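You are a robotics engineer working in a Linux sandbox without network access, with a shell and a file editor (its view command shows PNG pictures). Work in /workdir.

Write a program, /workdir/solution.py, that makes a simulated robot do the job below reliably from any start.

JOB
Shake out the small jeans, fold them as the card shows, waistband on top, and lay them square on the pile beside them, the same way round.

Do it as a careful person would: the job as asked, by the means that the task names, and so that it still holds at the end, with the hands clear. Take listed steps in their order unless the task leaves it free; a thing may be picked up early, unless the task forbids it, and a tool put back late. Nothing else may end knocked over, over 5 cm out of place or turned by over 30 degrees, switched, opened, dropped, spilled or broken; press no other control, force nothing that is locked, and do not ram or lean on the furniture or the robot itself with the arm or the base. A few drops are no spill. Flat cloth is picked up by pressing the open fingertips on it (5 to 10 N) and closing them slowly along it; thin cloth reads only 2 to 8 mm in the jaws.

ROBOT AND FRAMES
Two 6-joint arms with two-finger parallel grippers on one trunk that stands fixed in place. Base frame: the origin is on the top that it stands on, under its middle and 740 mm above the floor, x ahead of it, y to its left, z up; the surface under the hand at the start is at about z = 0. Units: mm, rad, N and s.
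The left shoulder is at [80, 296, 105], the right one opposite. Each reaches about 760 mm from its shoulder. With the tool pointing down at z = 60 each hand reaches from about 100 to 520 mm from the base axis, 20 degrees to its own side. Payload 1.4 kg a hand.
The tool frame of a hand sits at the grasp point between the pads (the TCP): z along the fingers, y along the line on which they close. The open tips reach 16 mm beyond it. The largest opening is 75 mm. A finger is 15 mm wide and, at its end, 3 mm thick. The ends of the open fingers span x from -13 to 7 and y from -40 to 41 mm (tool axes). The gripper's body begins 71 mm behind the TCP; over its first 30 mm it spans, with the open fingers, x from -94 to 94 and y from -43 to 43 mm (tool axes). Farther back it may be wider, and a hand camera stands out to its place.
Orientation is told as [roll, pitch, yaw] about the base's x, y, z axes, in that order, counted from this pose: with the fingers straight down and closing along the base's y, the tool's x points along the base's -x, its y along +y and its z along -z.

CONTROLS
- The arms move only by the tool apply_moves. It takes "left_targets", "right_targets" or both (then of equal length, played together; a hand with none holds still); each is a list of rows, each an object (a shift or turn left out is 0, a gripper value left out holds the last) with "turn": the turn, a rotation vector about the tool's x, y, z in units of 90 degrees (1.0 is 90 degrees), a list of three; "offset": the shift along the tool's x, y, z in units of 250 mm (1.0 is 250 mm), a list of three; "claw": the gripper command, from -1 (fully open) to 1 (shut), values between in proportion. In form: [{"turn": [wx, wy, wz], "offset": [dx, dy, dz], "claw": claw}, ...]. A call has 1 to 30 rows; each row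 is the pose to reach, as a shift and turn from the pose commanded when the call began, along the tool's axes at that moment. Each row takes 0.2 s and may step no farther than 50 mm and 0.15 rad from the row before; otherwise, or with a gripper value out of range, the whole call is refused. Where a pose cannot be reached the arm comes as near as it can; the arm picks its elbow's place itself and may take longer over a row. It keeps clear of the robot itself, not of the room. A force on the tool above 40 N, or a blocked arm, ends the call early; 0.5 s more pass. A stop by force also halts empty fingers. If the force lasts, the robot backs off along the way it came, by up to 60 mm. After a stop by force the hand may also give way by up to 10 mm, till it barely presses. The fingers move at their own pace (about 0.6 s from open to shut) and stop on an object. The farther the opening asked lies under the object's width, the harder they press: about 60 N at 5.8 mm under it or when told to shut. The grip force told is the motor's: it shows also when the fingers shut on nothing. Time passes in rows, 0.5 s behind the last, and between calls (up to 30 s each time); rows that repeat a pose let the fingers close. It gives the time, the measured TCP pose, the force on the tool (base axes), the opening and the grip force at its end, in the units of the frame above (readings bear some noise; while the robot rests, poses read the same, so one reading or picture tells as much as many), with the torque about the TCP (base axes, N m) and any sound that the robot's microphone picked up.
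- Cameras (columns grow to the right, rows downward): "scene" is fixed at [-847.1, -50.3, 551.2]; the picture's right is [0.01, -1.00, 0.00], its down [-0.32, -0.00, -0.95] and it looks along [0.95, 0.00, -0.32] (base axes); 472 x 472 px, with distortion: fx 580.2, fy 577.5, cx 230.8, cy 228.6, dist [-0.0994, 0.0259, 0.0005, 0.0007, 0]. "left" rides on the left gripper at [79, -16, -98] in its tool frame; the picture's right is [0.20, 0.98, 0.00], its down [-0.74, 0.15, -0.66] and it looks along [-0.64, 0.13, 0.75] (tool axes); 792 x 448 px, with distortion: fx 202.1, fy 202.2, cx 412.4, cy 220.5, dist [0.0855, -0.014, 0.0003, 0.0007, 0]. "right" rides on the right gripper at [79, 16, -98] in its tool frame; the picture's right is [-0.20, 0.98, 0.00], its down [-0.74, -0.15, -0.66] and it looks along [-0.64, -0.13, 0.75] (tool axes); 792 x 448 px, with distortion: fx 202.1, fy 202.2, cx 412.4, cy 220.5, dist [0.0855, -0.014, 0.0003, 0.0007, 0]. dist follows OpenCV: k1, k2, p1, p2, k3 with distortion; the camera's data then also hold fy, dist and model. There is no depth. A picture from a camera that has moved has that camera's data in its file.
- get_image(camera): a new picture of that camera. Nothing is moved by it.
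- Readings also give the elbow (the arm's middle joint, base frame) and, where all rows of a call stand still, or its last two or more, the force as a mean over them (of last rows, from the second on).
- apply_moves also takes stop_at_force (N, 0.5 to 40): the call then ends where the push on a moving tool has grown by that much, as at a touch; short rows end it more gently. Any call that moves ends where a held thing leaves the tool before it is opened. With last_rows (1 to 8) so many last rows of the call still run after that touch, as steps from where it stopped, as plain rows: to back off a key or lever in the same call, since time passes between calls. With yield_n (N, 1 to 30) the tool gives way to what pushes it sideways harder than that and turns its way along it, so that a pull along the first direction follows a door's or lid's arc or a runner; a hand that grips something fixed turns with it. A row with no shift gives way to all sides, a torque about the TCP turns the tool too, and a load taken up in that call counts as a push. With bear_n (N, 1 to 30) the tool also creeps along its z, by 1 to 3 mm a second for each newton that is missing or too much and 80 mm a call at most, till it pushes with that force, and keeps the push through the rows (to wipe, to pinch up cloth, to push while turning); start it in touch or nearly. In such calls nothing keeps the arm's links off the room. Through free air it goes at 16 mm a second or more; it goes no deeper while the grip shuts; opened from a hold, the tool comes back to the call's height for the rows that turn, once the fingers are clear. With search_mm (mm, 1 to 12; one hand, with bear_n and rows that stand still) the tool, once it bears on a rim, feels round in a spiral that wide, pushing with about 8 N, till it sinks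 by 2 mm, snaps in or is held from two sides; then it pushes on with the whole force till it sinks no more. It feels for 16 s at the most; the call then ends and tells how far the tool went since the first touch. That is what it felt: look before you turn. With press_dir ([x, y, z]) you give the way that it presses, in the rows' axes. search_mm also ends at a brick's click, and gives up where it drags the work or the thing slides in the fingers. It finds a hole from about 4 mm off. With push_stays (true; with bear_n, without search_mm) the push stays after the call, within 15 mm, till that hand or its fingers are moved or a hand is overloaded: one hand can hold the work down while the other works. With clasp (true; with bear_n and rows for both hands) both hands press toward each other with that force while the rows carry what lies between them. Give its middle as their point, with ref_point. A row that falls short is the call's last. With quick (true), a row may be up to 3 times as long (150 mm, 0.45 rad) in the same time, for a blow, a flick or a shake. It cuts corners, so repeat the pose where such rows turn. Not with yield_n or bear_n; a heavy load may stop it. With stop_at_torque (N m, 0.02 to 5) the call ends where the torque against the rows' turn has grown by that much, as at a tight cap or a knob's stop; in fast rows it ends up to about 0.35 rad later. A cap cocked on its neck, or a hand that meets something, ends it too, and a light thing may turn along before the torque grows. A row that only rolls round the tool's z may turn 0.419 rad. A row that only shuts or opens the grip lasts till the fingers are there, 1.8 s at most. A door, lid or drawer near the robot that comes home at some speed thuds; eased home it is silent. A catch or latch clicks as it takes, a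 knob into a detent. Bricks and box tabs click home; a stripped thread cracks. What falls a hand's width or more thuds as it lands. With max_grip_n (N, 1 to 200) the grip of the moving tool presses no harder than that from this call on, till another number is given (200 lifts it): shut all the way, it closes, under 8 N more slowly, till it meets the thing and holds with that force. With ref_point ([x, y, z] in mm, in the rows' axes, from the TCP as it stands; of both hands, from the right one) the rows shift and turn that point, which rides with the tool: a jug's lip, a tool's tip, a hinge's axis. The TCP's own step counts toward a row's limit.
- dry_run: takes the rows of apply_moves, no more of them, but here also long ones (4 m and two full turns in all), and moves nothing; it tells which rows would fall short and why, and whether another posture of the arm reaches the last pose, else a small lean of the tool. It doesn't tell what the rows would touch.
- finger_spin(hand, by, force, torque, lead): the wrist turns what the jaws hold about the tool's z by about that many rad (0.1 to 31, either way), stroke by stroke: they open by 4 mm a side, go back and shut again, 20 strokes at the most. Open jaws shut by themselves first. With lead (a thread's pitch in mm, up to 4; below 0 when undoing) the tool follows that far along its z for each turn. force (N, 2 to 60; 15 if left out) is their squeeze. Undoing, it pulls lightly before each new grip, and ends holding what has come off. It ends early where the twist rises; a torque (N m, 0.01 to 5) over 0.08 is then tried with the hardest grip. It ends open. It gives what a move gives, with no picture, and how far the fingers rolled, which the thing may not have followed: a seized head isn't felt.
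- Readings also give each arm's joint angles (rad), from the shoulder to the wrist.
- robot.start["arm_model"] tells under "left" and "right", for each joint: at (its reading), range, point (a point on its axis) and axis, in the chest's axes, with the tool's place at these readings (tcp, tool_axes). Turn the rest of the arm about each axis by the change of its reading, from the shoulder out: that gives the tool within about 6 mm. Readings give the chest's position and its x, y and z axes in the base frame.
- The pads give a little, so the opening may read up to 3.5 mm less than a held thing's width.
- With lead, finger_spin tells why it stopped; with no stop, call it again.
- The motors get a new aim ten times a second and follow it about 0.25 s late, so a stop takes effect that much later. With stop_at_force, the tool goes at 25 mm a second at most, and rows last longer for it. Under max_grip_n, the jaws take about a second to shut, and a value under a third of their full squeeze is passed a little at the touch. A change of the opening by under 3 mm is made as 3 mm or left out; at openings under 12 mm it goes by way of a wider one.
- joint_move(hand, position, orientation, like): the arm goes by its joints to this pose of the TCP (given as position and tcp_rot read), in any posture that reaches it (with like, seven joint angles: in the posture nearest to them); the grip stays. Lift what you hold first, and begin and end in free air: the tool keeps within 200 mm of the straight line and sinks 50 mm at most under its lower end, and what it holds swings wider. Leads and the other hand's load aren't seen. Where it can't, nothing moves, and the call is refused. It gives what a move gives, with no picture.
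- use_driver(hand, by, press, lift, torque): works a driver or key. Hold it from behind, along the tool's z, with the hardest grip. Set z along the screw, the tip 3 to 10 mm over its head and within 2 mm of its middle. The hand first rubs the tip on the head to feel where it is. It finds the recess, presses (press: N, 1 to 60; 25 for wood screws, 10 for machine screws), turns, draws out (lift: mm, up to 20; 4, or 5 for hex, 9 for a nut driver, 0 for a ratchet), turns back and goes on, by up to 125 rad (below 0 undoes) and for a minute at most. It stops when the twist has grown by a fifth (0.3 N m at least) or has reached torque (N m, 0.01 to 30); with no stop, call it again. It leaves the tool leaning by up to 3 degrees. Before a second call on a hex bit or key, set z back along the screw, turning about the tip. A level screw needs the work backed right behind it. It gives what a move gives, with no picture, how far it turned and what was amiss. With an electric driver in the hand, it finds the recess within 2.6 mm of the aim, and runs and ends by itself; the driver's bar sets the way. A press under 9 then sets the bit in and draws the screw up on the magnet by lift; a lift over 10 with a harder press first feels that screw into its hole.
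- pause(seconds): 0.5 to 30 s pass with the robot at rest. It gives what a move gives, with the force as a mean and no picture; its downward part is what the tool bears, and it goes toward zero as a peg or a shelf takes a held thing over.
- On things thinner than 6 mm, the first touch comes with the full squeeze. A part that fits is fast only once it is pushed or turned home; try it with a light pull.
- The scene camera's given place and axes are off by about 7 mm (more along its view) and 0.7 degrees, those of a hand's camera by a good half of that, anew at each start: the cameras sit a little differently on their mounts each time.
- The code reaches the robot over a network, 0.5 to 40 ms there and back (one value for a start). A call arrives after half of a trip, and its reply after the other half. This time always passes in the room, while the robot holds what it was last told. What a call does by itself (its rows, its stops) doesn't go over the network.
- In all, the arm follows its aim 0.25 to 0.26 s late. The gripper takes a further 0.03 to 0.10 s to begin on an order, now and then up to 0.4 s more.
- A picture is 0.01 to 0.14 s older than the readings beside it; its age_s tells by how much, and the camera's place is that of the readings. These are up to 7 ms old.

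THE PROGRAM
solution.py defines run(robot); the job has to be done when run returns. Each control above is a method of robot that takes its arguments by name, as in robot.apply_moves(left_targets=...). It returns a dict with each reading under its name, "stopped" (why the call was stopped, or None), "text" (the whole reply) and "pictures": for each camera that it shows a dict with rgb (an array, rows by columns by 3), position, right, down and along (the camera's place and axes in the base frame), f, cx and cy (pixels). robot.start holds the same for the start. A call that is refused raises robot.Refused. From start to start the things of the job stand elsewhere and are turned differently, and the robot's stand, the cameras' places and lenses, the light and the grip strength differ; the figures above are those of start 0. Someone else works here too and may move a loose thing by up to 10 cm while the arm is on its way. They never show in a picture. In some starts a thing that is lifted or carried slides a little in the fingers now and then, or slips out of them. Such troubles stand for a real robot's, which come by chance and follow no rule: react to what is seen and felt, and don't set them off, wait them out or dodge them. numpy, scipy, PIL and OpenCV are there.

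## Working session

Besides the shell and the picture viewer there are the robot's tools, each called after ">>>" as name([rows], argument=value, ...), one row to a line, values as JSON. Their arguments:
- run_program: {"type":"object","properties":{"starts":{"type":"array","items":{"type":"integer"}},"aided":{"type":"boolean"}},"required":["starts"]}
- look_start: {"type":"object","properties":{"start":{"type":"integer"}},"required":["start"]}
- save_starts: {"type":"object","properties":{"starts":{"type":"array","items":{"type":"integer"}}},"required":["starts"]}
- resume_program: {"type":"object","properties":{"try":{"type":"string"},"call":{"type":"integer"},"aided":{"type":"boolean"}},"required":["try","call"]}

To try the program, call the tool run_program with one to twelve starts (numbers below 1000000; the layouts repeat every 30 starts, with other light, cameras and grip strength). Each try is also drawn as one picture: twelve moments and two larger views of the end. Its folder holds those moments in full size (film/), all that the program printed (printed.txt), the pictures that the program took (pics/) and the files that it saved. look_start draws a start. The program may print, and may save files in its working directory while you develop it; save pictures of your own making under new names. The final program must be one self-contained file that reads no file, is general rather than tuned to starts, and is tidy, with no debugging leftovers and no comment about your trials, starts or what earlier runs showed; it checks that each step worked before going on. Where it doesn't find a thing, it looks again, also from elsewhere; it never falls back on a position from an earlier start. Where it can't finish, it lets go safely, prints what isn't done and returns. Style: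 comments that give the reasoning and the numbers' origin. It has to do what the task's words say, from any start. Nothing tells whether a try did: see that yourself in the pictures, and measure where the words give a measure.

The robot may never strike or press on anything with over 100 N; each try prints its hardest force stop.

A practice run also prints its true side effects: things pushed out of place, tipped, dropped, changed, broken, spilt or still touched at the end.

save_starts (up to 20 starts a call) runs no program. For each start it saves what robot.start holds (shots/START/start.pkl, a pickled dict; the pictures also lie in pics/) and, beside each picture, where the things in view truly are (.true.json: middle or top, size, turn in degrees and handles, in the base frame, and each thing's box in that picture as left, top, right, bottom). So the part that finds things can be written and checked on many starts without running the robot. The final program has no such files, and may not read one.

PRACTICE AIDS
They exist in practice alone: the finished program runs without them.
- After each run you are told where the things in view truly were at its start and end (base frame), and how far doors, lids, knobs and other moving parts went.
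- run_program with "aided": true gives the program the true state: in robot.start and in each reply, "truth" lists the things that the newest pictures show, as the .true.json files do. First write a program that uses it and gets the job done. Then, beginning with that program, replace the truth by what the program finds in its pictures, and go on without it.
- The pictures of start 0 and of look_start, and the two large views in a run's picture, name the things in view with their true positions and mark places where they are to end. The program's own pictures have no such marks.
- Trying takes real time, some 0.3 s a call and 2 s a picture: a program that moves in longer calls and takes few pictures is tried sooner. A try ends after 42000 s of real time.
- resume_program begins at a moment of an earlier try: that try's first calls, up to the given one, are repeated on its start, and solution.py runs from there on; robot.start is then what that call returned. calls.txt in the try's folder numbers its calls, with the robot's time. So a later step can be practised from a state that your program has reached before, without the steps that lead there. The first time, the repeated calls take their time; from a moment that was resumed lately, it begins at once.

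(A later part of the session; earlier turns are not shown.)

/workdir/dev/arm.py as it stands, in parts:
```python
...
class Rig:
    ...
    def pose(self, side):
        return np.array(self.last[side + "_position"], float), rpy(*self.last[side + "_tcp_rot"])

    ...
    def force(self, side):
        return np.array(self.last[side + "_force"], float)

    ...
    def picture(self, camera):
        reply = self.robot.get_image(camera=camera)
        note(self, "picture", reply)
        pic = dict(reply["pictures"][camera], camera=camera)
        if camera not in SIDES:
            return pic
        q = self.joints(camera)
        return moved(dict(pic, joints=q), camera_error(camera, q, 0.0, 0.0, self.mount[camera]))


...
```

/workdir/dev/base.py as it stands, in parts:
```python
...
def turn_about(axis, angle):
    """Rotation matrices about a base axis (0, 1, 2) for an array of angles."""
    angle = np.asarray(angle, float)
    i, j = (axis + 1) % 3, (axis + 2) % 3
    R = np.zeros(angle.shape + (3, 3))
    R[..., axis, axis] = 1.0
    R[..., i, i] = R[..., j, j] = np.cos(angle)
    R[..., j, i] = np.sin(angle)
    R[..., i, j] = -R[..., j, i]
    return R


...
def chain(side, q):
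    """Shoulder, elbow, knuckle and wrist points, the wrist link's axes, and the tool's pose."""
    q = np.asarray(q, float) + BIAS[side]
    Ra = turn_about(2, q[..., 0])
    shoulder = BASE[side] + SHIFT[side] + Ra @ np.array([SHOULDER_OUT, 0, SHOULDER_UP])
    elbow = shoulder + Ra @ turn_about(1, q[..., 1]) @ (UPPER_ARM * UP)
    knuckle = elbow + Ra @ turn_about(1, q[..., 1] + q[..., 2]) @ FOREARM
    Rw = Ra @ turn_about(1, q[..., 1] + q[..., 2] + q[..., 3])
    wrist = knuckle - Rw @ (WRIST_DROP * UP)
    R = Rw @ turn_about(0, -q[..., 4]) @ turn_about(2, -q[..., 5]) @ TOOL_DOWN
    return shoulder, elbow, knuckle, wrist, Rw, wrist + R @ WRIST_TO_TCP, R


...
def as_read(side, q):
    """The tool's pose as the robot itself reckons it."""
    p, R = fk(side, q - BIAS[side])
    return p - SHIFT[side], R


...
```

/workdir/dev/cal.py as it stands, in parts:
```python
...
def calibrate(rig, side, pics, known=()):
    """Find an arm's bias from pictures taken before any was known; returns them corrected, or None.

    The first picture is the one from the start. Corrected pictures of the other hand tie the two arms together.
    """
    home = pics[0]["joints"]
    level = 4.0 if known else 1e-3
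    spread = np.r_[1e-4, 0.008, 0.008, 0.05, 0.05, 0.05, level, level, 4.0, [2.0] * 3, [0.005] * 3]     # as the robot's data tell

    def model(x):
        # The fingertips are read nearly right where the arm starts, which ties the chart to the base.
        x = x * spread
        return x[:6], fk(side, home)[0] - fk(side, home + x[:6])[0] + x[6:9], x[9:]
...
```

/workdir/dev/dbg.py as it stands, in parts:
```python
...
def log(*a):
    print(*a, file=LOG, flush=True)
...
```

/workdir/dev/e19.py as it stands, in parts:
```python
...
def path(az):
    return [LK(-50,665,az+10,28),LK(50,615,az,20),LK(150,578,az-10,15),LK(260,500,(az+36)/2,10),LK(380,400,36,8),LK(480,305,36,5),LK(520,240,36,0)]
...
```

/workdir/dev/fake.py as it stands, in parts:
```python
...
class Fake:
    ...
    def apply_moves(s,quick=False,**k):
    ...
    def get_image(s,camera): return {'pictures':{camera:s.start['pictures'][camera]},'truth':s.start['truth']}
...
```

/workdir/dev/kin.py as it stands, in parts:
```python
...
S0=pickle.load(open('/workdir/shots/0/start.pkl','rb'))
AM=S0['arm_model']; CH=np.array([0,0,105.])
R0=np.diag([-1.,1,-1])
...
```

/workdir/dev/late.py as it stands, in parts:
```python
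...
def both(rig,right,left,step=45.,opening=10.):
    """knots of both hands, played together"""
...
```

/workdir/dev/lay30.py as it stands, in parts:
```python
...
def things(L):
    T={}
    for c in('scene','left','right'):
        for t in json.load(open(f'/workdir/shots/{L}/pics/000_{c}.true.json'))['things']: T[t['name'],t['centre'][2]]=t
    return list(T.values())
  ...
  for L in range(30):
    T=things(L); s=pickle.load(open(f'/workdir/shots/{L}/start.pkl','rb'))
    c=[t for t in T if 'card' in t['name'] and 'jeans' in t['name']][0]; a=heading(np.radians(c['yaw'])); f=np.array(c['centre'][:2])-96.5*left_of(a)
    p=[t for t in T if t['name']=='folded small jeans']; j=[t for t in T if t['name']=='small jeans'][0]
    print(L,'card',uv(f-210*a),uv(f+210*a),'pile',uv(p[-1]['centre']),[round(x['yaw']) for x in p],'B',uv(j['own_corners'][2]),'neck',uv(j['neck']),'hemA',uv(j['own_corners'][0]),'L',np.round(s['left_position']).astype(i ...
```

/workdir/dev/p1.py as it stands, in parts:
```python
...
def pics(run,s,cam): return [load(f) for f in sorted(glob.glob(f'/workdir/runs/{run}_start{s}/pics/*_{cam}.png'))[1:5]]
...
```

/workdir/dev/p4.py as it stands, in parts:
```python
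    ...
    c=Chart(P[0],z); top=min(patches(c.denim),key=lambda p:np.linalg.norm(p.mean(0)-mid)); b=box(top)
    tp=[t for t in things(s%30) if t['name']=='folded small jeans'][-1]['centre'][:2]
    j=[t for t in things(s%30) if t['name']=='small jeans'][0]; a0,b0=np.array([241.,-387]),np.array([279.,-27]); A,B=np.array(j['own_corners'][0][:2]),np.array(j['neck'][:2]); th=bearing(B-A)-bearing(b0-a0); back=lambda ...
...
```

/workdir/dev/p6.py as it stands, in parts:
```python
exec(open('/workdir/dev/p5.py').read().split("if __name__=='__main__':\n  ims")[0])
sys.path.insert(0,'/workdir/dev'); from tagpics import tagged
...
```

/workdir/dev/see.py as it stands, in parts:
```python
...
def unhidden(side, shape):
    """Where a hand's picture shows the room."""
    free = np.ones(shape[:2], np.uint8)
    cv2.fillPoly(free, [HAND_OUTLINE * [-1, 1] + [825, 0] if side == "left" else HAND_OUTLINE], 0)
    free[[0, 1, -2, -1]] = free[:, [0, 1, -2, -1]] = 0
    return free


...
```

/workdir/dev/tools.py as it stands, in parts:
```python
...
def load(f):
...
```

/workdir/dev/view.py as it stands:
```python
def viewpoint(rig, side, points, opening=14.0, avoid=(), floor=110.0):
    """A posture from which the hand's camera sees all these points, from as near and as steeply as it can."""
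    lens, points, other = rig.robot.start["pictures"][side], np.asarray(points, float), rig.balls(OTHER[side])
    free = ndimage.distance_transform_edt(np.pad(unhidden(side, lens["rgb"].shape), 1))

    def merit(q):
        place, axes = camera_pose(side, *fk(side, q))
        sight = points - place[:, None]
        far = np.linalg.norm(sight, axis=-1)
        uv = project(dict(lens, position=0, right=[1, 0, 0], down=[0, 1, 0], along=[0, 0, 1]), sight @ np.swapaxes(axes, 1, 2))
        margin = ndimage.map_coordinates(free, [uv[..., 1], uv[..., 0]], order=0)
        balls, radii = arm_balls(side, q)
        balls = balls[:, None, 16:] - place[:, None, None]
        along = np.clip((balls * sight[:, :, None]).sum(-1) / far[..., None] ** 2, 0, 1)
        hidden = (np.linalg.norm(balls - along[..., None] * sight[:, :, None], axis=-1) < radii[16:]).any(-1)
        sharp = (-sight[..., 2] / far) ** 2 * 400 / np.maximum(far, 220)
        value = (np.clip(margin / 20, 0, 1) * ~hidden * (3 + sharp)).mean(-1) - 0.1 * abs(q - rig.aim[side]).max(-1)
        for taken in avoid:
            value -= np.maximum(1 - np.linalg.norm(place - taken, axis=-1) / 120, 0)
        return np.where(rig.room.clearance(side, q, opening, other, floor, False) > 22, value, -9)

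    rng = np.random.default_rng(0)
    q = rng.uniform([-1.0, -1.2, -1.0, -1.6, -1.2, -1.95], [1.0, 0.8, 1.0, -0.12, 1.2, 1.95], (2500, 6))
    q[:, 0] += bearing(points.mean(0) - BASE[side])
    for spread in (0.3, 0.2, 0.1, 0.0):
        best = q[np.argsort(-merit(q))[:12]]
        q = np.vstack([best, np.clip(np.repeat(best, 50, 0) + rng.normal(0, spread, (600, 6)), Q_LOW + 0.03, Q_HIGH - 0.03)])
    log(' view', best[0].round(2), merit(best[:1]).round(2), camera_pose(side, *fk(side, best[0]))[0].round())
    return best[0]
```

```bash
cd /workdir/fin; cat > a_arms.py <<'E'
"""Shake out the small jeans, fold them leg on leg and in three, and lay them on their pile.

The right hand does the work and the left hand's camera watches. Gravity does the smoothing:
  1. Look round, calibrate both hands on the table's mottling, find the card, the pile and the heap.
  2. Turn back the leg that covers the waistband, take the band's corner, hang the jeans and shake them.
  3. Lay them so that the band's other corner lies free, bring the held one onto it, and grip both.
  4. Hang them again, now leg on leg, draw them out on the table and lay the waist back over the legs.
  5. Pinch the band and the legs under it, lift, and lay the packet on the pile; the hems fold under.
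Lengths are in mm, forces in N, and angles in rad unless a name or comment says degrees.
"""
from collections import namedtuple

import cv2
import numpy as np
from scipy import ndimage
from scipy.linalg import block_diag
from scipy.optimize import least_squares
from scipy.spatial.transform import Rotation


class Trouble(Exception):
    """A step can't go on."""


# ------------------------------------------------------------------ geometry
UP = np.array([0.0, 0.0, 1.0])
TOOL_DOWN = np.diag([-1.0, 1.0, -1.0])
HALF_TURN = np.diag([-1.0, -1.0, 1.0])      # the jaws grip the same when rolled by half a turn


def turn_about(axis, angle):
    """Rotation matrices about a base axis (0, 1, 2) for an array of angles."""
    angle = np.asarray(angle, float)
    i, j = (axis + 1) % 3, (axis + 2) % 3
    R = np.zeros(angle.shape + (3, 3))
    R[..., axis, axis] = 1.0
    R[..., i, i] = R[..., j, j] = np.cos(angle)
    R[..., j, i] = np.sin(angle)
    R[..., i, j] = -R[..., j, i]
    return R


def rpy(roll, pitch, yaw):
    return turn_about(2, yaw) @ turn_about(1, pitch) @ turn_about(0, roll) @ TOOL_DOWN


def rotvec(R):
    return Rotation.from_matrix(R).as_rotvec()


def rotmat(v):
    return Rotation.from_rotvec(v).as_matrix()


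def length(v):
    return np.linalg.norm(v, axis=-1)


def bearing(v):
    return float(np.arctan2(v[1], v[0]))


class Frame:
    """Level axes with their origin on the table: x along a bearing, y to its left. Its methods take degrees."""

    def __init__(self, origin, angle):
        self.origin, self.angle = np.array([origin[0], origin[1], 0.0]), angle
        self.x, self.y, _ = turn_about(2, angle).T

    def at(self, x, y, z=0.0):
        return self.origin + np.stack(np.broadcast_arrays(x, y, z), -1) @ np.array([self.x, self.y, UP])

    def of(self, points):
        offset = np.asarray(points)[..., :2] - self.origin[:2]
        return offset @ self.x[:2], offset @ self.y[:2]

    def moved(self, x, y, turn=0.0):
        return Frame(self.at(x, y), self.angle + np.radians(turn))

    def area(self, xs, ys, z):
        """Nine points that span a level rectangle."""
        return self.at(*np.meshgrid(np.linspace(*xs, 3), np.linspace(*ys, 3)), z).reshape(-1, 3)

    def closing(self, along, tilt=0.0):
        """The tool's turn when it closes along this bearing, the fingers tilted from straight down towards it."""
        return rpy(np.radians(tilt), 0.0, self.angle + np.radians(along - 90))

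    def pointing(self, towards, rise, roll=0.0):
        """The tool's turn when it points along this bearing and rises from level; unrolled, its camera is below."""
        return rpy(0.0, -np.radians(90 + rise), self.angle + np.radians(towards)) @ turn_about(2, np.radians(roll))


# The robot is bolted on askew: the table runs 45 degrees to its right, and y points at the wall behind it.
TABLE = Frame((0.0, 0.0), -np.pi / 4)

# ------------------------------------------------------------------ the arms' geometry
# Lengths are read off robot.start["arm_model"]. Joint angles are counted here from the posture "upper arm
# upright, tool straight down", with the same signs for both arms: turn, shoulder, elbow, pitch, side, roll.
SHOULDER_OUT, SHOULDER_UP, UPPER_ARM, WRIST_DROP = 20.0, 105.0, 264.0, 74.0
FOREARM = np.array([245.0, 0.0, 60.0])
WRIST_TO_TCP = np.array([44.0, 0.0, 166.3])
TIP, FULL_OPEN = 16.0, 75.0         # the fingertips lie TIP beyond the TCP
# The joints' ranges, less 0.06 rad, and less what would stretch the elbow or bring two wrist axes into line.
Q_LOW = np.array([-2.5, -1.47, -1.0, -3.04, -1.3, -2.0])
Q_HIGH = np.array([2.5, 2.0, 1.42, -0.09, 1.3, 2.0])


def wrist_angles(q):
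    """The hand's pitch and its two other wrist angles."""
    return np.stack([q[..., 1] + q[..., 2] + q[..., 3], q[..., 4], q[..., 5]], -1)


class Linkage:
    """Where the parts of one arm are at given joint angles; all methods take arrays of postures."""

    def __init__(self, side):
        self.side, self.sign = side, 1.0 if side == "right" else -1.0
        self.base = np.array([60.0, -300.0 * self.sign, 0.0])
        # What the motors' readings miss, found by calibrate(): an angle for each joint, a shift of the
        # whole arm, and how the camera sits off its told place (three shifts, three turns).
        self.bias, self.shift, self.mount = np.zeros(6), np.zeros(3), np.zeros(6)

    def chain(self, q):
        """Shoulder, elbow, knuckle and wrist points, the wrist link's axes, and the tool's pose."""
        q = np.asarray(q, float) + self.bias
        Ra = turn_about(2, q[..., 0])
        shoulder = self.base + self.shift + Ra @ np.array([SHOULDER_OUT, 0, SHOULDER_UP])
        elbow = shoulder + Ra @ turn_about(1, q[..., 1]) @ (UPPER_ARM * UP)
        knuckle = elbow + Ra @ turn_about(1, q[..., 1] + q[..., 2]) @ FOREARM
        Rw = Ra @ turn_about(1, q[..., 1] + q[..., 2] + q[..., 3])
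        wrist = knuckle - Rw @ (WRIST_DROP * UP)
        R = Rw @ turn_about(0, -q[..., 4]) @ turn_about(2, -q[..., 5]) @ TOOL_DOWN
        return shoulder, elbow, knuckle, wrist, Rw, wrist + R @ WRIST_TO_TCP, R

    def pose_at(self, q):
        return self.chain(q)[5:]

    def reading_at(self, q):
        """The tool's pose as the robot itself reckons it."""
        p, R = self.pose_at(q - self.bias)
        return p - self.shift, R

    def tip_at(self, q):
        p, R = self.pose_at(q)
        return p + TIP * R[..., 2]

    def camera_on(self, p, R):
        """Place and axes (rows: right, down, along) of the hand's camera, from the mount's nominal figures."""
        s = self.sign
        axes = np.array([[-0.202 * s, 0.979, 0.0], [-0.738, -0.152 * s, -0.657], [-0.644, -0.133 * s, 0.754]])
        return p + R @ np.array([79.0, 16.0 * s, -98.0]), axes @ np.swapaxes(R, -1, -2)

    def reach(self, tip, wrist):
        """Joint angles that put the fingertips at a place, given the wrist angles."""
        wrist = wrist + wrist_angles(self.bias)
        Rw = turn_about(1, wrist[..., 0])
        R = Rw @ turn_about(0, -wrist[..., 1]) @ turn_about(2, -wrist[..., 2]) @ TOOL_DOWN
        hand = R @ (WRIST_TO_TCP + TIP * UP) - Rw @ (WRIST_DROP * UP)
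        t = tip - self.base - self.shift
        ahead = np.sqrt(np.maximum(t[..., 0] ** 2 + t[..., 1] ** 2 - hand[..., 1] ** 2, 1.0))
        turn = np.arctan2(t[..., 1], t[..., 0]) - np.arctan2(hand[..., 1], ahead)
        r, z = ahead - hand[..., 0] - SHOULDER_OUT, t[..., 2] - hand[..., 2] - SHOULDER_UP
        a, b, d = UPPER_ARM, length(FOREARM), np.hypot(r, z)
        shoulder = np.arctan2(r, z) - np.arccos(np.clip((a * a + d * d - b * b) / (2 * a * d), -1, 1))
        elbow = np.arctan2(FOREARM[2], FOREARM[0]) + np.arcsin(np.clip((a * a + b * b - d * d) / (2 * a * b), -1, 1))
        pitch = wrist[..., 0] - shoulder - elbow
        return np.stack([turn, shoulder, elbow, pitch, wrist[..., 1], wrist[..., 2]], -1) - self.bias

    def shifted(self, q, by):
        return np.clip(self.reach(self.tip_at(q) + by, wrist_angles(q)), Q_LOW, Q_HIGH)

    def balls_at(self, q, opening=FULL_OPEN):
        """The arm as balls (centres, radii): 0-3 fingers, 4-10 gripper, 11-12 camera, 13-15 wrist, then links."""
        shoulder, elbow, knuckle, wrist, Rw, p, R = self.chain(q)
        h, s = opening / 2, self.sign
        hand = np.array([[-3, h + 2, 10, 6], [-3, -h - 2, 10, 6], [-10, h + 7, -25, 15], [-10, -h - 7, -25, 15],
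                         [-18, h + 11, -62, 20], [-18, -h - 11, -62, 20], [-68, h + 11, -66, 17],
                         [-68, -h - 11, -66, 17], [-44, 30, -88, 34], [-44, -30, -88, 34], [-44, 0, -130, 33],
                         [88, 16 * s, -104, 22], [30, 10 * s, -115, 14]])
        heel = elbow + turn_about(2, q[..., 0]) @ turn_about(1, q[..., 1] + q[..., 2]) @ (FOREARM * UP)
        links = [wrist, wrist + Rw @ np.array([52.0, 0, 0]), knuckle]
        links += [knuckle + (heel - knuckle) * k for k in (0.25, 0.5, 0.75, 1.0)]
        links += [elbow + (shoulder - elbow) * k for k in (0.0, 0.25, 0.5, 0.75, 1.0)]
        links.append(np.broadcast_to(self.base + 40 * UP, shoulder.shape))
        centres = np.concatenate([p[..., None, :] + hand[:, :3] @ np.swapaxes(R, -1, -2), np.stack(links, -2)], -2)
        return centres, np.r_[hand[:, 3], 36, 40, 42, 32, 32, 34, 42, 48, 38, 33, 33, 44, 40]


E
cat > b_plan.py <<'E'
# ------------------------------------------------------------------ keeping clear
# The robot's own mast and bases, the wall and the card's shape, as the pictures show them.
MAST_FOOT, MAST_AXIS = 52.0, np.array([-0.34, 0.0, 0.94])       # radius of its foot; it leans back
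BASE_BOX = np.array([45.0, 110.0, 85.0])                        # half extents of the space round an arm's base
LINK_MARGIN = np.r_[np.zeros(16), np.full(10, 35.0)]            # the robot keeps links this much farther apart
WALL = 480.0
CARD_HALF, CARD_DEPTH, CARD_TOP, CARD_LEAN = 210.0, 195.0, 265.0, np.radians(32)

Card = namedtuple("Card", "foot half")                          # foot: x along its lower edge, from the middle
Pile = namedtuple("Pile", "middle length width top")            # middle: x towards the waistbands


class Room:
    """What the arms must keep off."""

    def __init__(self):
        # Until the card is found, all the back of the table counts as taken.
        self.card, self.pile = Card(TABLE.moved(380, 160), 340.0), None

    def card_gap(self, p):
        (x, y), z = self.card.foot.of(p), p[..., 2]
        face = np.max([z * np.sin(CARD_LEAN) - y * np.cos(CARD_LEAN), y - CARD_DEPTH, z - CARD_TOP], 0)
        return np.hypot(np.maximum(face, 0), np.maximum(abs(x) - self.card.half, 0))

    def pile_gap(self, p):
        x, y = self.pile.middle.of(p)
        outside = np.stack([abs(x) - self.pile.length / 2, abs(y) - self.pile.width / 2, p[..., 2] - self.pile.top], -1)
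        return length(np.maximum(outside, 0))

    def clearance(self, arm, q, opening, floor=None):
        """Least gap round an arm. Without a floor to stay above, the fingers may meet the table and the pile."""
        balls, radii = arm.balls_at(q, opening)

        def apart(part, centres, sizes):
            far = length(balls[..., part, None, :] - centres[..., None, :, :])
            return (far - sizes).min(-1) - radii[part]

        free, hand = slice(4 if floor is None else 0, 16), slice(0, 13)
        on_mast = 40 * UP + np.maximum(balls @ MAST_AXIS - 40, 0)[..., None] * MAST_AXIS
        outward = turn_about(2, q[..., 0])[..., 0]
        others, sizes = arm.other.balls
        gaps = [balls[..., free, 2] - radii[free] - (floor or 0.0),
                self.card_gap(balls) - radii - 12,                                  # its place is known to about 10 mm
                WALL - TABLE.of(balls)[1] - radii,
                length(balls - on_mast) - np.where(balls[..., 2] < 90 + radii, MAST_FOOT, 28) - radii,
                length(np.maximum(abs(balls[..., hand, :] - arm.base) - BASE_BOX, 0)) - radii[hand],
                apart(hand, balls[..., 20:, :], radii[20:]),                        # hand and upper arm
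                apart(slice(11, 12), balls[..., 16:19, :], radii[16:19]),           # camera and forearm
                apart(slice(0, 20), others, sizes + LINK_MARGIN) - LINK_MARGIN[:20] - 8,
                # With the wrist near the axis of the arm's base, a small step of the tool would swing the whole arm.
                ((balls[..., 13, :] - arm.base) * outward).sum(-1, keepdims=True) - 75]
        if self.pile is not None:
            gaps.append(self.pile_gap(balls[..., free, :]) - radii[free] - 5)
        return np.concatenate(gaps, -1).min(-1)


# ------------------------------------------------------------------ planning
WRIST_GRID = np.stack(np.meshgrid(np.arange(-2.6, 0.9, 0.22), np.linspace(-1.25, 1.25, 11),
                                  np.linspace(-1.95, 1.95, 17), indexing="ij"), -1)

# A point of a path. The wrist often can't give the turn that is wanted, so weights say how much each of the
# tool's three axes matters there, and slack how far the fingertips may stray.
Knot = namedtuple("Knot", "tip turn weights slack")


def steer(arm, knots, start=None):
    """Joint angles that take the fingertips through knots that lie close together, and how badly they do it.

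    Dynamic programming over a grid of wrist angles finds the best way roughly; least squares then make it
    smooth and exact. Without a start, the arm may begin in any posture.
    """
    n = len(knots)
    tips, turns, slack = (np.array([getattr(k, part) for k in knots], float) for part in ("tip", "turn", "slack"))
    weights = np.array([np.broadcast_to(k.weights, 3) for k in knots], float)

    def misfit(q, i, most=np.inf):
        p, R = arm.pose_at(q)
        gap = arm.room.clearance(arm, q, 12.0)
        askew = (R - turns[i]) * np.sqrt(np.minimum(weights[i], most))[..., None, :]
        crowded = np.stack([np.maximum(25 - gap, 0) / 30, np.maximum(7 - gap, 0) / 1.5], -1)    # 25 is good, 7 a must
        return np.concatenate([(p + TIP * R[..., 2] - tips[i]) / slack[i][..., None],
                               askew.reshape(q.shape[:-1] + (9,)), crowded], -1)

    total, back = 0.0 if start is None else 4 * ((WRIST_GRID - wrist_angles(start)) ** 2).sum(-1), []
    for i in range(n):
        back.append([])
        for axis in range(3 if i else 0):
            moves = np.stack([ndimage.shift(total, np.eye(3)[axis] * d, order=0, cval=1e9) + 0.2 * d * d
                              for d in range(-2, 3)])
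            back[i].append(moves.argmin(0) - 2)
            total = moves.min(0)
        q = arm.reach(tips[i], WRIST_GRID)
        beyond = np.maximum(np.maximum(Q_LOW - q, q - Q_HIGH), 0).sum(-1)
        near, cost = beyond < 0.4, 400 + 400 * beyond
        cost[near] = np.minimum((misfit(q[near], i, 12.0)[:, 3:] ** 2).sum(-1), 300) + 100 * beyond[near]
        total = total + cost
    cell, wrist = list(np.unravel_index(total.argmin(), total.shape)), []
    for steps in back[::-1]:
        wrist.insert(0, WRIST_GRID[tuple(cell)])
        for axis in reversed(range(len(steps))):
            cell[axis] -= steps[axis][tuple(cell)]
    rough = np.clip(arm.reach(tips, np.array(wrist)), Q_LOW + 1e-3, Q_HIGH - 1e-3)

    every = np.arange(n)
    links = 1.5 * np.kron(np.eye(n) - np.eye(n, k=-1), np.eye(6))[6 * (start is None):]
    anchor = np.zeros(len(links))
    if start is not None:
        anchor[:6] = 1.5 * start

    def jacobian(x):
        r = misfit(x.reshape(n, 6) + 1e-4 * np.eye(7, 6)[:, None], every)
        return np.vstack([block_diag(*np.moveaxis((r[:6] - r[6]) / 1e-4, 0, -1)), links])

    fit = least_squares(lambda x: np.r_[misfit(x.reshape(n, 6), every).ravel(), links @ x - anchor], rough.ravel(),
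                        jacobian, bounds=(np.tile(Q_LOW, n), np.tile(Q_HIGH, n)), max_nfev=25, ftol=3e-3)
    return fit.x.reshape(n, 6), 2 * fit.cost


def filled(knots):
    """For each knot, the points that lead up to it from the one before, 45 mm or 0.4 rad apart."""
    legs = [knots[:1]]
    for a, b in zip(knots, knots[1:]):
        turn = rotvec(a.turn.T @ b.turn)
        n = max(1, round(max(length(b.tip - a.tip) / 45, length(turn) / 0.4)))
        legs.append([Knot(a.tip + (b.tip - a.tip) * k, a.turn @ rotmat(turn * k),
                          np.power(a.weights, 1 - k) * np.power(b.weights, k), a.slack + (b.slack - a.slack) * k)
                     for k in np.arange(1, n + 1) / n])
    return legs


def plan(arm, *choices, start=None):
    """The best of these lists of knots as a way: for each knot, the postures that lead up to it."""
    ways = [filled(knots) for knots in choices]
    (q, _), legs = min(((steer(arm, sum(legs, []), start), legs) for legs in ways), key=lambda way: way[0][1])
    if arm.room.clearance(arm, q, 12.0).min() < -3:
        raise Trouble("there is no room for the arm")
    return np.split(q, np.cumsum([len(leg) for leg in legs])[:-1])


def free_way(arm, start, goal, floor):
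    """Postures through which an arm gets from one posture to another in free air."""
    def gap(q):
        return arm.room.clearance(arm, q, FULL_OPEN, floor)

    def free(a, b):
        # 14 mm all round; where an end of the way has less, the arm must draw away from there.
        k = np.linspace(0, 1, 20)[:, None]
        q = a[..., None, :] * (1 - k) + b[..., None, :] * k
        need = np.min([gap(end) - 0.5 + 25 * abs(q - end).max(-1) for end in (start, goal)], 0)
        return (gap(q) > np.minimum(need, 14.0)).all(-1)

    if free(start, goal):
        return [goal]
    rng = np.random.default_rng(0)
    for spread in (0.25, 0.4, 0.6, 0.6, 0.9, 0.9):
        via = np.clip(start + (goal - start) * rng.random((200, 1)) + rng.normal(0, spread, (200, 6)), Q_LOW, Q_HIGH)
        via = via[free(start, via)]
        via = via[free(via, goal)]
        if len(via):
            far = abs(via - start).max(1) + abs(via - goal).max(1) + 0.2 * abs(via - (start + goal) / 2).sum(1)
            return [via[far.argmin()], goal]
    raise Trouble("the %s arm has no free way" % arm.side)


E
cat > c_move.py <<'E'
# ------------------------------------------------------------------ moving
ROW_MM, ROW_RAD = 49.0, 0.147       # just under the longest row allowed
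PEEK = 14.0                         # an opening at which the fingers hide little of the hand's picture
STIFFNESS = np.array([80e3, 80e3, 80e3, 10e3, 10e3, 10e3])      # of the soft joints, N mm per rad of lag


class Arm(Linkage):
    """One arm of the robot. It is commanded by joint angles, so that every row is within reach."""

    def __init__(self, robot, room, side):
        super().__init__(side)
        self.robot, self.room, self.other = robot, room, None
        self.read(robot.start)
        self.aim, self.opening = self.joints, FULL_OPEN
        self.sent = self.reading            # the pose that the next rows count from

    def read(self, reply):
        angle, s = reply[self.side + "_joint angles"], self.sign
        self.joints = np.array([s * angle[0], angle[1], angle[3] - np.pi / 2, angle[4] - np.pi / 2,
                                s * (angle[5] - np.pi / 2), s * angle[6]])
        self.reading = np.array(reply[self.side + "_position"], float), rpy(*reply[self.side + "_tcp_rot"])
        self.width = float(reply[self.side + "_gripper_width"])
        self.balls = self.balls_at(self.joints, self.width)

    @property
    def tip(self):
        return self.tip_at(self.joints)

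    @property
    def here(self):
        """The knot at which a way from the present aim begins."""
        return Knot(self.tip_at(self.aim), self.pose_at(self.aim)[1], 2, 5)

    def plan(self, knots):
        return plan(self, [self.here] + knots, start=self.aim)[1:]

    def row_sizes(self, q, mm=ROW_MM, rad=ROW_RAD):
        """How many rows each step of a joint path is worth."""
        p, R = self.reading_at(q)
        turns = rotvec(np.swapaxes(R[:-1], 1, 2) @ R[1:])
        return np.maximum(length(np.diff(p, axis=0)) / mm, length(turns) / rad)

    def paced(self, postures, mm=45.0):
        """Even rows from the present aim through these postures."""
        q = np.vstack([self.aim, *postures])
        fine = np.vstack([q[:1]] + [np.linspace(a, b, 21)[1:] for a, b in zip(q, q[1:])])
        gone = np.r_[0, self.row_sizes(fine, mm, 0.94 * ROW_RAD).cumsum()]
        marks = np.linspace(0, gone[-1], max(int(np.ceil(gone[-1])), 1) + 1)[1:]
        return list(np.stack([np.interp(marks, gone, joint) for joint in fine.T], -1))

    def play(self, goals, quick=False):
        """Go through postures, or pairs of a posture and an opening, a row each; steps too long are split."""
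        rows = [np.r_[self.aim, self.opening]]
        for goal in goals:
            goal = np.r_[goal] if isinstance(goal, tuple) else np.r_[goal, rows[-1][6]]
            before = np.r_[rows[-1][:6], goal[6]]
            size = 8 * self.row_sizes(np.linspace(before[:6], goal[:6], 9)).max() / (3 if quick else 1)
            rows += list(np.linspace(before, goal, max(int(np.ceil(size)), 1) + 1)[1:])
        for first in range(1, len(rows), 30):
            self.send(np.array(rows[first:first + 30]), quick)

    def send(self, rows, quick):
        p0, R0 = self.sent
        targets = [{"offset": (R0.T @ (p - p0) / 250).tolist(), "turn": (rotvec(R0.T @ R) / (np.pi / 2)).tolist(),
                    "claw": float(np.clip(1 - 2 * opening / FULL_OPEN, -1, 1))}
                   for p, R, opening in zip(*self.reading_at(rows[:, :6]), rows[:, 6])]
        reply = self.robot.apply_moves(**{self.side + "_targets": targets}, **({"quick": True} if quick else {}))
        self.read(reply)
        self.aim, self.opening, self.sent = rows[-1, :6], rows[-1, 6], self.reading_at(rows[-1, :6])
        fault = reply["stopped"] or ("out of reach" in reply["text"] and "a pose was out of reach")
        if fault:
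            self.aim, self.sent = self.joints, self.reading
            raise Trouble("the %s arm was stopped (%s)" % (self.side, fault))

    def follow(self, legs, mm=45.0, trim=(0.0, 0.0)):
        """Go along the legs of a way at so many mm a row. The trim (see settle) changes evenly on the way."""
        q = np.vstack(legs)
        self.play(self.paced([q + np.linspace(trim[0] + np.zeros(6), trim[1], len(q) + 1)[1:]], mm))

    def way_to(self, goal, opening, floor=85.0):
        """Rows of a free way to a posture, with the fingers over floor (the heap is 75 mm high)."""
        return [(q, opening) for q in self.paced(free_way(self, self.aim, np.asarray(goal, float), floor))]

    def go(self, goal):
        self.play(self.way_to(goal, PEEK))

    def settle(self, tries=2):
        """The soft joints rest off their aim: aim beyond till they read what was asked. Returns that trim."""
        wanted = self.aim
        for _ in range(tries):
            if length(self.tip - self.tip_at(wanted)) > 2.0:
                self.play([self.aim + 0.85 * (wanted - self.joints)] * 2)
        return self.aim - wanted

    def pressing(self, q, force):
        """The aim at which a hand that rests in this posture pushes down with this force."""
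        levers = (self.tip_at(q + 1e-4 * np.eye(6)) - self.tip_at(q))[:, 2] / 1e-4
        return np.clip(q - force * levers / STIFFNESS, Q_LOW - 0.04, Q_HIGH + 0.04)

    def picture(self):
        """A new picture, with the camera's pose corrected by what is known of the arm's bias."""
        pic = dict(self.robot.get_image(camera=self.side)["pictures"][self.side], side=self.side, joints=self.joints)
        return corrected(self, pic, 0.0, 0.0, self.mount)


E
cat > d_cam.py <<'E'
# ------------------------------------------------------------------ seeing
# What the hand hides of the right camera's picture with the jaws at PEEK (pixels); the left one is its mirror image.
HAND_OUTLINE = np.array([(390, 196), (430, 180), (508, 280), (526, 330), (562, 328), (562, 448), (284, 448),
                         (284, 360), (330, 328), (334, 293)])


def axes_of(pic):
    return np.array([pic["right"], pic["down"], pic["along"]], float)


def pixels(pic, sights):
    """Where directions in the camera's axes fall in its picture; those behind or far beside it fall outside."""
    depth = sights[..., 2]
    x, y = sights[..., 0] / np.maximum(depth, 1e-6), sights[..., 1] / np.maximum(depth, 1e-6)
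    k1, k2, p1, p2, k3 = pic["dist"]
    r2 = x * x + y * y
    g = 1 + r2 * (k1 + r2 * (k2 + r2 * k3))
    u = pic["f"] * (x * g + 2 * p1 * x * y + p2 * (r2 + 2 * x * x)) + pic["cx"]
    v = pic["fy"] * (y * g + p1 * (r2 + 2 * y * y) + 2 * p2 * x * y) + pic["cy"]
    return np.where(((depth < 1) | (r2 > 4.4))[..., None], -1e4, np.stack([u, v], -1))      # the lens model ends at 4.4


def unhidden(side, shape):
    """Where a hand's picture shows the room."""
    free = np.zeros(shape[:2], np.uint8)
    free[2:-2, 2:-2] = 1
    return cv2.fillPoly(free, [HAND_OUTLINE * [-1, 1] + [825, 0] if side == "left" else HAND_OUTLINE], 0)


def sampled(pic, points):
    """The colours that a picture shows at a grid of places, and which of them it sees."""
    rgb = cv2.GaussianBlur(pic["rgb"].astype(np.float32), (0, 0), 0.6)
    uv = pixels(pic, (points - pic["position"]) @ axes_of(pic).T).astype(np.float32)
    seen = cv2.remap(unhidden(pic["side"], rgb.shape), uv, None, cv2.INTER_NEAREST) > 0
    return cv2.remap(rgb, uv, None, cv2.INTER_LINEAR), seen


class Chart:
    """A picture redrawn as seen from straight above; what lies at the given height comes out true to place."""
    CELL = 2.0
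    POINTS = TABLE.at(*np.meshgrid(np.arange(-200, 1000, CELL), np.arange(-280, 500, CELL), indexing="ij"))

    def __init__(self, pic, height):
        self.rgb, self.seen = sampled(pic, self.POINTS + height * UP)
        self.seen &= length((self.POINTS - pic["position"])[..., :2]) < 2.0 * pic["position"][2]    # not too slanting
        # Blue against red, counted from the light table's, doesn't change with shade or colour cast.
        blue, light = np.log((self.rgb[..., 2] + 8) / (self.rgb[..., 0] + 8)), self.rgb.sum(-1)
        if not self.seen.any():
            raise Trouble("the camera doesn't show the table")
        self.blue = blue - np.median(blue[self.seen & (light >= np.percentile(light[self.seen], 70))])
        self.light = light / (np.percentile(light[self.seen], 80) + 1)
        self.denim = self.seen & (ndimage.gaussian_filter(self.blue, 0.7) > 0.14)       # denim has 0.3 to 0.6


def viewpoint(arm, points, avoid=()):
    """A posture from which the hand's camera sees all these points, from as near and as steeply as it can."""
    lens = arm.robot.start["pictures"][arm.side]
    free = ndimage.distance_transform_edt(unhidden(arm.side, lens["rgb"].shape))

    def merit(q):
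        place, axes = arm.camera_on(*arm.pose_at(q))
        sight = points - place[:, None]
        far, uv = length(sight), pixels(lens, sight @ np.swapaxes(axes, 1, 2))
        margin = ndimage.map_coordinates(free, [uv[..., 1], uv[..., 0]], order=0)
        balls, radii = arm.balls_at(q)
        balls = balls[:, None, 16:] - place[:, None, None]
        along = np.clip((balls * sight[:, :, None]).sum(-1) / far[..., None] ** 2, 0, 1)
        hidden = (length(balls - along[..., None] * sight[:, :, None]) < radii[16:]).any(-1)
        sharp = (sight[..., 2] / far) ** 2 * 400 / np.maximum(far, 220)
        value = (np.clip(margin / 20, 0, 1) * ~hidden * (3 + sharp)).mean(-1) - 0.1 * abs(q - arm.aim).max(-1)
        for taken in avoid:
            value -= np.maximum(1 - length(place - taken) / 120, 0)
        return np.where(arm.room.clearance(arm, q, PEEK, 110.0) > 22, value, -9)

    rng = np.random.default_rng(0)
    q = rng.uniform([-1.0, -1.2, -1.0, -1.6, -1.2, -1.95], [1.0, 0.8, 1.0, -0.12, 1.2, 1.95], (2500, 6))
    q[:, 0] += bearing(points.mean(0) - arm.base)
    for spread in (0.3, 0.2, 0.1):
        best = q[np.argsort(-merit(q))[:12]]
        q = np.vstack([best, np.repeat(best, 50, 0) + rng.normal(0, spread, (600, 6))])
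        q = np.clip(q, Q_LOW + 0.03, Q_HIGH - 0.03)
    return q[merit(q).argmax()]


def look_for(arm, points, find, name):
    """What find makes of a picture of these points. While it gives None, the hand looks again from elsewhere."""
    places = []
    for _ in range(3):
        arm.go(viewpoint(arm, points, places))
        pic = arm.picture()
        found = find(pic)
        if found is not None:
            return found
        places.append(pic["position"])
        points = points + 0.3 * (points - points.mean(0))
    raise Trouble("%s was not found" % name)


# ------------------------------------------------------------------ calibration
# The hand lies degrees from where it is read, which is centimetres in a picture from 40 cm. The table's mottling
# must look the same from every posture; that gives the joints' hidden angles, and so the true camera and fingertips.
def corrected(arm, pic, bias, shift, mount):
    """A picture as told by the robot, with its camera where a further bias and shift and this mount put it."""
    p0, R0 = arm.reading_at(pic["joints"])
    p1, R1 = arm.pose_at(pic["joints"] + bias)
    off = arm.camera_on(p1 + shift + R1 @ mount[:3], R1)[0] - arm.camera_on(p0, R0)[0]
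    right, down, along = axes_of(pic) @ (R1 @ rotmat(mount[3:]) @ R0.T).T
    return dict(pic, position=pic["position"] + off, right=right, down=down, along=along)


def mottling(chart):
    """The fine pattern of the bare table, and where it shows."""
    light = np.log(chart.light + 0.03)
    bare = chart.seen & (ndimage.gaussian_filter(light, 1) > -0.4) & (abs(ndimage.gaussian_filter(chart.blue, 1.5)) < 0.07)
    bare = cv2.erode(bare.astype(np.float32), np.ones((9, 9)))
    fine, broad = (cv2.GaussianBlur(light * bare, (0, 0), s) / (cv2.GaussianBlur(bare, (0, 0), s) + 1e-4)
                   for s in (1.2, 4))
    spots = (fine - broad) * bare
    return np.clip(spots / (np.sqrt((spots ** 2).sum() / (bare.sum() + 1)) + 1e-6), -3, 3).astype(np.float32), bare


def same_spots(first, second, search, half=20):
    """Pairs of places where two mottlings show the same patch of table; search and half count cells."""
    (a, a_bare), (b, b_bare), pairs, wide = first, second, [], half + search
    for i in range(wide, a.shape[0] - wide, half):
        for j in range(wide, a.shape[1] - wide, half):
            patch = np.s_[i - half:i + half + 1, j - half:j + half + 1]
            if min(a_bare[patch].mean(), b_bare[patch].mean()) < 0.5:
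                continue
            fit = cv2.matchTemplate(b[i - wide:i + wide + 1, j - wide:j + wide + 1], a[patch], cv2.TM_CCORR_NORMED)
            r, c = np.unravel_index(fit.argmax(), fit.shape)
            if fit[r, c] > 0.35 and 0 < r < 2 * search and 0 < c < 2 * search:
                dr, dc = ((v[0] - v[2]) / (2 * (v[0] + v[2]) - 4 * v[1] - 1e-9)
                          for v in (fit[r - 1:r + 2, c], fit[r, c - 1:c + 2]))
                off = (r + dr - search) * TABLE.x + (c + dc - search) * TABLE.y
                pairs.append([Chart.POINTS[i, j], Chart.POINTS[i, j] + Chart.CELL * off])
    return np.reshape(pairs, (-1, 2, 3))


def calibrate(arm, pics, known=()):
    """Find an arm's bias from pictures taken before any was known; returns them corrected, or None.

    The first picture is the one from the start. Corrected pictures of the other hand tie the two arms together.
    """
    home = pics[0]["joints"]
    level = 4.0 if known else 1e-3
    # How large each unknown may be, by the robot's description: degrees at the wrist, millimetres elsewhere.
    spread = np.r_[1e-4, 0.008, 0.008, 0.05, 0.05, 0.05, level, level, 4.0, [2.0] * 3, [0.005] * 3]

    def model(x):
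        # The fingertips are read nearly right where the arm starts, which ties the chart to the base.
        x = x * spread
        return x[:6], arm.pose_at(home)[0] - arm.pose_at(home + x[:6])[0] + x[6:9], x[9:]

    def views(x):
        return [corrected(arm, pic, *model(x)) for pic in pics] + list(known)

    def on_table(pic, sights):
        d = sights @ axes_of(pic)
        return (pic["position"] - d * pic["position"][2] / d[:, 2:])[:, :2]

    def gaps(x):
        now = views(x)
        return np.concatenate([on_table(now[i], a) - on_table(now[j], b) for i, j, a, b in links])

    def misfit(x, scale):
        g = gaps(x) / scale
        size = length(g)[:, None] + 1e-9
        return np.r_[0.5 * (g / size * np.sqrt(np.log1p(size ** 2))).ravel(), x]      # false pairs count little

    x = np.zeros(len(spread))
    for search, scales in ((32, (12.0, 4.0)), (10, (2.5,)), (5, (1.5,))):
        now, links = views(x), []
        patterns = [mottling(Chart(pic, 0.0)) for pic in now]
        for i, j in ((i, j) for i in range(len(now)) for j in range(min(i, len(pics)))):
            pairs = same_spots(patterns[i], patterns[j], search)
            links.append((i, j, *((pairs[:, k] - now[n]["position"]) @ axes_of(now[n]).T for k, n in enumerate((i, j)))))
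        if sum(len(link[2]) for link in links) < 25:
            return None
        for scale in scales:
            x = least_squares(misfit, x, args=(scale,), max_nfev=30).x
    if np.median(length(gaps(x))) > 4.0:        # a good fit leaves about a cell
        return None
    now = views(x)
    arm.bias, arm.shift, arm.mount = model(x)
    return now[:len(pics)]


E
cat > /workdir/dev/w1.py <<'E'
for f in ('a_arms','b_plan','c_move','d_cam'): exec(open(f'/workdir/fin/{f}.py').read())
import pickle,json
np.set_printoptions(precision=2,suppress=True,linewidth=170)
def things(L):
    T={}
    for c in('scene','left','right'):
        for t in json.load(open(f'/workdir/shots/{L}/pics/000_{c}.true.json'))['things']: T[t['name'],t['centre'][2]]=t
    return list(T.values())
def setup(L,true=True):
    class R: start=pickle.load(open(f'/workdir/shots/{L}/start.pkl','rb'))
    room=Room(); l,r=Arm(R,room,'left'),Arm(R,room,'right'); l.other,r.other=r,l
    if true:
        c=[t for t in things(L) if 'card' in t['name']][0]; room.card=Card(Frame(c['centre'],np.radians(c['yaw'])).moved(0,-96.5),210.)
        p=[t for t in things(L) if t['name']=='folded small jeans'][-1]; room.pile=Pile(Frame(p['centre'],np.pi/4),236,184,69)
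    return l,r,room
if __name__=='__main__':
    l,r,room=setup(0,False); lens=l.robot.start['pictures']['left']; free=ndimage.distance_transform_edt(unhidden('left',lens['rgb'].shape))
    P=np.vstack([TABLE.area((40,540),(-90,200),0),TABLE.area((100,400),(0,130),0),TABLE.area((600,780),(-110,110),90)]); want=TABLE.at(130,320,440)
    def merit(q):
        place,axes=l.camera_on(*l.pose_at(q)); uv=pixels(lens,(P-place[:,None])@np.swapaxes(axes,1,2)); m=ndimage.map_coordinates(free,[uv[...,1],uv[...,0]],order=0)
        b,rad=l.balls_at(q,14.); u,v=TABLE.of(b[:,:16]); 
        return 3*np.clip(m/30,0,1).mean(1)+np.clip(m.min(1)/30,0,1)-length(place-want)/250-np.maximum(285-(v-rad[:16]).min(1),0)/50-np.maximum(30-room.clearance(l,q,14.,300.),0)/10
    rng=np.random.default_rng(1); q=rng.uniform(Q_LOW,Q_HIGH,(60000,6))*[.2,.6,.8,.5,1,1]+[-.6,-.2,0,0,0,0]
    for s in (.3,.2,.1,.05,.02):
        best=q[np.argsort(-merit(q))[:60]]; q=np.clip(np.vstack([best,np.repeat(best,100,0)+rng.normal(0,s,(6000,6))]),Q_LOW+.03,Q_HIGH-.03)
    for b in best[:2]:
        c=l.camera_on(*l.pose_at(b))[0]; print(b,merit(b[None]),np.round(TABLE.of(c)),c[2],np.round(TABLE.of(l.tip_at(b))),l.tip_at(b)[2])
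    for side,goals in (('left',[[-0.6,-0.4,0,-0.22,0.25,-1.9],[-0.3,-0.6,0,-0.22,0,0],[-0.45,-0.7,0.1,-0.15,0,0],best[0]]),('right',[[-0.35,-0.4,0,-0.22,-0.25,1.9],[-0.1,-0.4,0,-0.22,0,0]])):
      for g in goals:
        out=[]
        for L in range(30):
            l,r,room=setup(L); a=l if side=='left' else r; q=np.linspace(a.joints,g,30); c=room.clearance(a,q,75.,60.); out.append((round(c.min()),round(c[0]),L))
        print(side,g,sorted(out)[:7], 'worse',[o for o in out if o[0]<min(o[1]-2,12)])
E
python3 /workdir/dev/w1.py
```

```text
[ 0.12 -0.43  0.01 -0.45  1.   -1.97] [3.41] [ 22. 312.] 534.583820870151 [107. 322.] 424.22262459243916
[ 0.1  -0.36 -0.15 -0.3   0.93 -1.97] [3.36] [ 33. 315.] 550.4559120840715 [109. 327.] 434.1613830061578
left [-0.6, -0.4, 0, -0.22, 0.25, -1.9] [(-46, -46, 19), (-46, -46, 28), (-46, -43, 29), (-46, -33, 3), (-38, -30, 6), (-29, -29, 4), (-29, -28, 1)] worse [(-46, -33, 3), (-12, -7, 5), (-38, -30, 6), (-27, -16, 13), (-29, -18, 14), (-46, -43, 29)]
left [-0.3, -0.6, 0, -0.22, 0, 0] [(-46, -46, 19), (-46, -46, 28), (-46, -43, 29), (-45, -33, 3), (-30, -30, 6), (-29, -29, 4), (-28, -28, 1)] worse [(-45, -33, 3), (-46, -43, 29)]
left [-0.45, -0.7, 0.1, -0.15, 0, 0] [(-46, -46, 19), (-46, -46, 28), (-46, -43, 29), (-46, -33, 3), (-30, -30, 6), (-29, -29, 4), (-28, -28, 1)] worse [(-6, 9, 2), (-46, -33, 3), (-6, 16, 9), (-6, 10, 10), (-6, 16, 15), (-6, 8, 27), (-46, -43, 29)]
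left [ 0.12 -0.43  0.01 -0.45  1.   -1.97] [(-46, -46, 19), (-46, -46, 28), (-43, -43, 29), (-33, -33, 3), (-33, -30, 6), (-29, -29, 4), (-29, -28, 1)] worse [(-13, -4, 0), (5, 9, 2), (-13, -7, 5), (-33, -30, 6), (-14, -4, 7), (-13, -4, 8), (-12, -4, 11), (-13, -4, 12), (-22, -16, 13), (-21, -18, 14), (-14, -4, 16), (-13, -4, 17), (-14, -4, 18), (-14, -4, 20), (-14, -4, 21), (-13, -4, 22), (-13, -4, 23), (-13, -4, 24), (-14, -4, 25), (-13, -4, 26)]
right [-0.35, -0.4, 0, -0.22, -0.25, 1.9] [(41, 41, 0), (44, 44, 5), (45, 45, 1), (45, 45, 3), (45, 45, 6), (45, 45, 7), (45, 45, 8)] worse []
right [-0.1, -0.4, 0, -0.22, 0, 0] [(41, 41, 0), (44, 44, 5), (45, 45, 1), (45, 45, 3), (45, 45, 6), (45, 45, 7), (45, 45, 8)] worse []
```

```bash
cat > /workdir/dev/w2.py <<'E'
exec(open('/workdir/dev/w1.py').read().split("if __name__")[0])
def parts(a,room,q):
    b,r=a.balls_at(q,75.); card=(room.card_gap(b)-r).min(-1); wall=(WALL-TABLE.of(b)[1]-r).min(-1); keep=room.card; room.card=Card(TABLE.moved(2000,0),10.)
    G=globals(); G['WALL']=900; rest=room.clearance(a,q,75.,60.); G['WALL']=480.; room.card=keep; return card,wall,rest
for name,f in dict(
  a=lambda a:[a.shifted(a.joints,np.array([-50,-15,25.])),np.array([-0.3,-0.75,0,-1.0,0,0]),np.array([-0.5,-0.6,0,-0.22,0.1,-0.9]),np.array([-0.6,-0.4,0,-0.22,0.25,-1.9])],
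  b=lambda a:[a.shifted(a.joints,np.array([-45,-10,20.])),np.array([-0.3,-0.75,-.3,-0.8,0,0]),np.array([-0.6,-0.4,0,-0.22,0.25,-1.9])],
  c=lambda a:[np.array([-0.3,-0.6,-.3,-1.0,0,0]),np.array([-0.6,-0.4,0,-0.22,0.25,-1.9])],
  d=lambda a:[a.joints+[-.05,-.3,.15,.15,0,0],np.array([-0.3,-0.7,-.3,-0.8,0,0]),np.array([-0.6,-0.4,0,-0.22,0.25,-1.9])]).items():
    print(name)
    for L in (0,2,3,6,9,13,19,27):
        l,r,room=setup(L); g=[l.joints]+f(l); q=np.vstack([np.linspace(a,b,5)[:-1] for a,b in zip(g,g[1:])]+[g[-1]]); c,w,s=parts(l,room,q)
        print(L,l.joints if name=='a' else '','card',c.round().astype(int),'wall',w[0].round(),w.min().round(),'rest',s.min().round())
E
python3 /workdir/dev/w2.py
```

```text
a
0 [-0.2   0.07  0.16 -0.21  0.   -0.19] card [ 57  61  66  72  78  97 102 156 272 228 191 197 219 213 201 183 168] wall -4.0 -4.0 rest -24.0
2 [-0.17 -0.38  0.38 -0.5   0.04 -0.18] card [ 21  32  46  61  76  63  78 155 202 187 132 138 156 163 162 147 134] wall 17.0 17.0 rest -24.0
3 [-0.2   0.07  0.14 -0.19  0.   -0.2 ] card [-21 -34 -34 -34 -34  -8  20  82 143 135 117  68  77  88  82  84  91] wall -4.0 -4.0 rest -24.0
6 [-0.2   0.06  0.21 -0.27  0.   -0.2 ] card [-18 -17 -17  -3  10  23  32 126 199 189 131 130 149 154 151 135 122] wall -2.0 -2.0 rest -24.0
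9 [-0.17 -0.17 -0.27 -0.05  0.03 -0.18] card [ 35  36  41  48  57  92 138 171 172 171 122 125 140 139 140 145 134] wall 16.0 16.0 rest -24.0
13 [-0.2   0.07  0.13 -0.18  0.   -0.2 ] card [ -4   2   9  16  26  39  42 134 209 201 149 130 156 156 150 130 110] wall -4.0 -4.0 rest -24.0
19 [-0.2   0.07  0.18 -0.23  0.   -0.2 ] card [-34 -34 -34 -34 -31  -6  19  80 140 136 117  68  81  94  81  86  92] wall -4.0 -4.0 rest -24.0
27 [-0.17 -0.38  0.38 -0.5   0.04 -0.18] card [ 20  33  48  63  78  70  81 158 197 186 143 146 163 170 170 155 141] wall 16.0 16.0 rest -24.0
b
0  card [ 57  62  67  72  78 101 124 217 299 267 208 206 168] wall -4.0 -4.0 rest -94.0
2  card [ 21  31  43  56  68  70 117 210 210 209 172 160 134] wall 17.0 17.0 rest -94.0
3  card [-21 -32 -34 -34 -34  -6  51 133 157 156 128 102  91] wall -4.0 -4.0 rest -94.0
6  card [-18 -17 -17 -11   2  25  64 182 211 211 160 153 122] wall -2.0 -2.0 rest -94.0
9  card [ 35  36  40  45  52 103 168 172 172 171 166 143 134] wall 16.0 16.0 rest -94.0
13  card [ -4   3  10  17  25  47  70 194 256 237 151 156 110] wall -4.0 -4.0 rest -94.0
19  card [-34 -34 -34 -34 -34  -6  48 127 153 153 128 100  92] wall -4.0 -4.0 rest -94.0
27  card [ 20  32  45  57  70  78 119 197 197 196 179 170 141] wall 16.0 16.0 rest -94.0
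c
0  card [ 57  51  71 202 285 253 182 193 168] wall -4.0 -10.0 rest -29.0
2  card [ 21  33  98 170 210 209 159 148 134] wall 17.0 15.0 rest -29.0
3  card [-21 -15  38 106 157 156 133  96  91] wall -4.0 -10.0 rest -29.0
6  card [-18 -10  41 142 211 211 146 141 122] wall -2.0 -10.0 rest -29.0
9  card [ 35  68 145 169 172 171 157 134 134] wall 16.0 16.0 rest -29.0
13  card [ -4   6  52 161 248 226 140 145 110] wall -4.0 -9.0 rest -29.0
19  card [-34 -15  30 102 153 153 133  95  92] wall -4.0 -11.0 rest -29.0
27  card [ 20  39 102 182 197 196 165 158 141] wall 16.0 15.0 rest -29.0
d
0  card [ 57  73  88 104 120 129 137 207 299 253 200 202 168] wall -4.0 -4.0 rest -71.0
2  card [ 21  40  59  78  96  89 110 196 210 209 166 156 134] wall 17.0 17.0 rest -71.0
3  card [-21 -34 -34 -32 -17  -6  43 129 157 156 123  98  91] wall -4.0 -4.0 rest -71.0
6  card [-18 -17  -2  18  36  50  72 171 211 211 153 150 122] wall -2.0 -2.0 rest -71.0
9  card [ 35  58  81 105 128 102 140 172 172 171 161 140 134] wall 16.0 16.0 rest -71.0
13  card [ -4  13  31  49  68  67  75 183 256 224 143 153 110] wall -4.0 -4.0 rest -71.0
19  card [-34 -34 -34 -34 -21  -6  40 123 153 153 123  97  92] wall -4.0 -4.0 rest -71.0
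27  card [ 20  40  59  77  94  95 112 197 197 196 173 167 141] wall 16.0 16.0 rest -71.0
```

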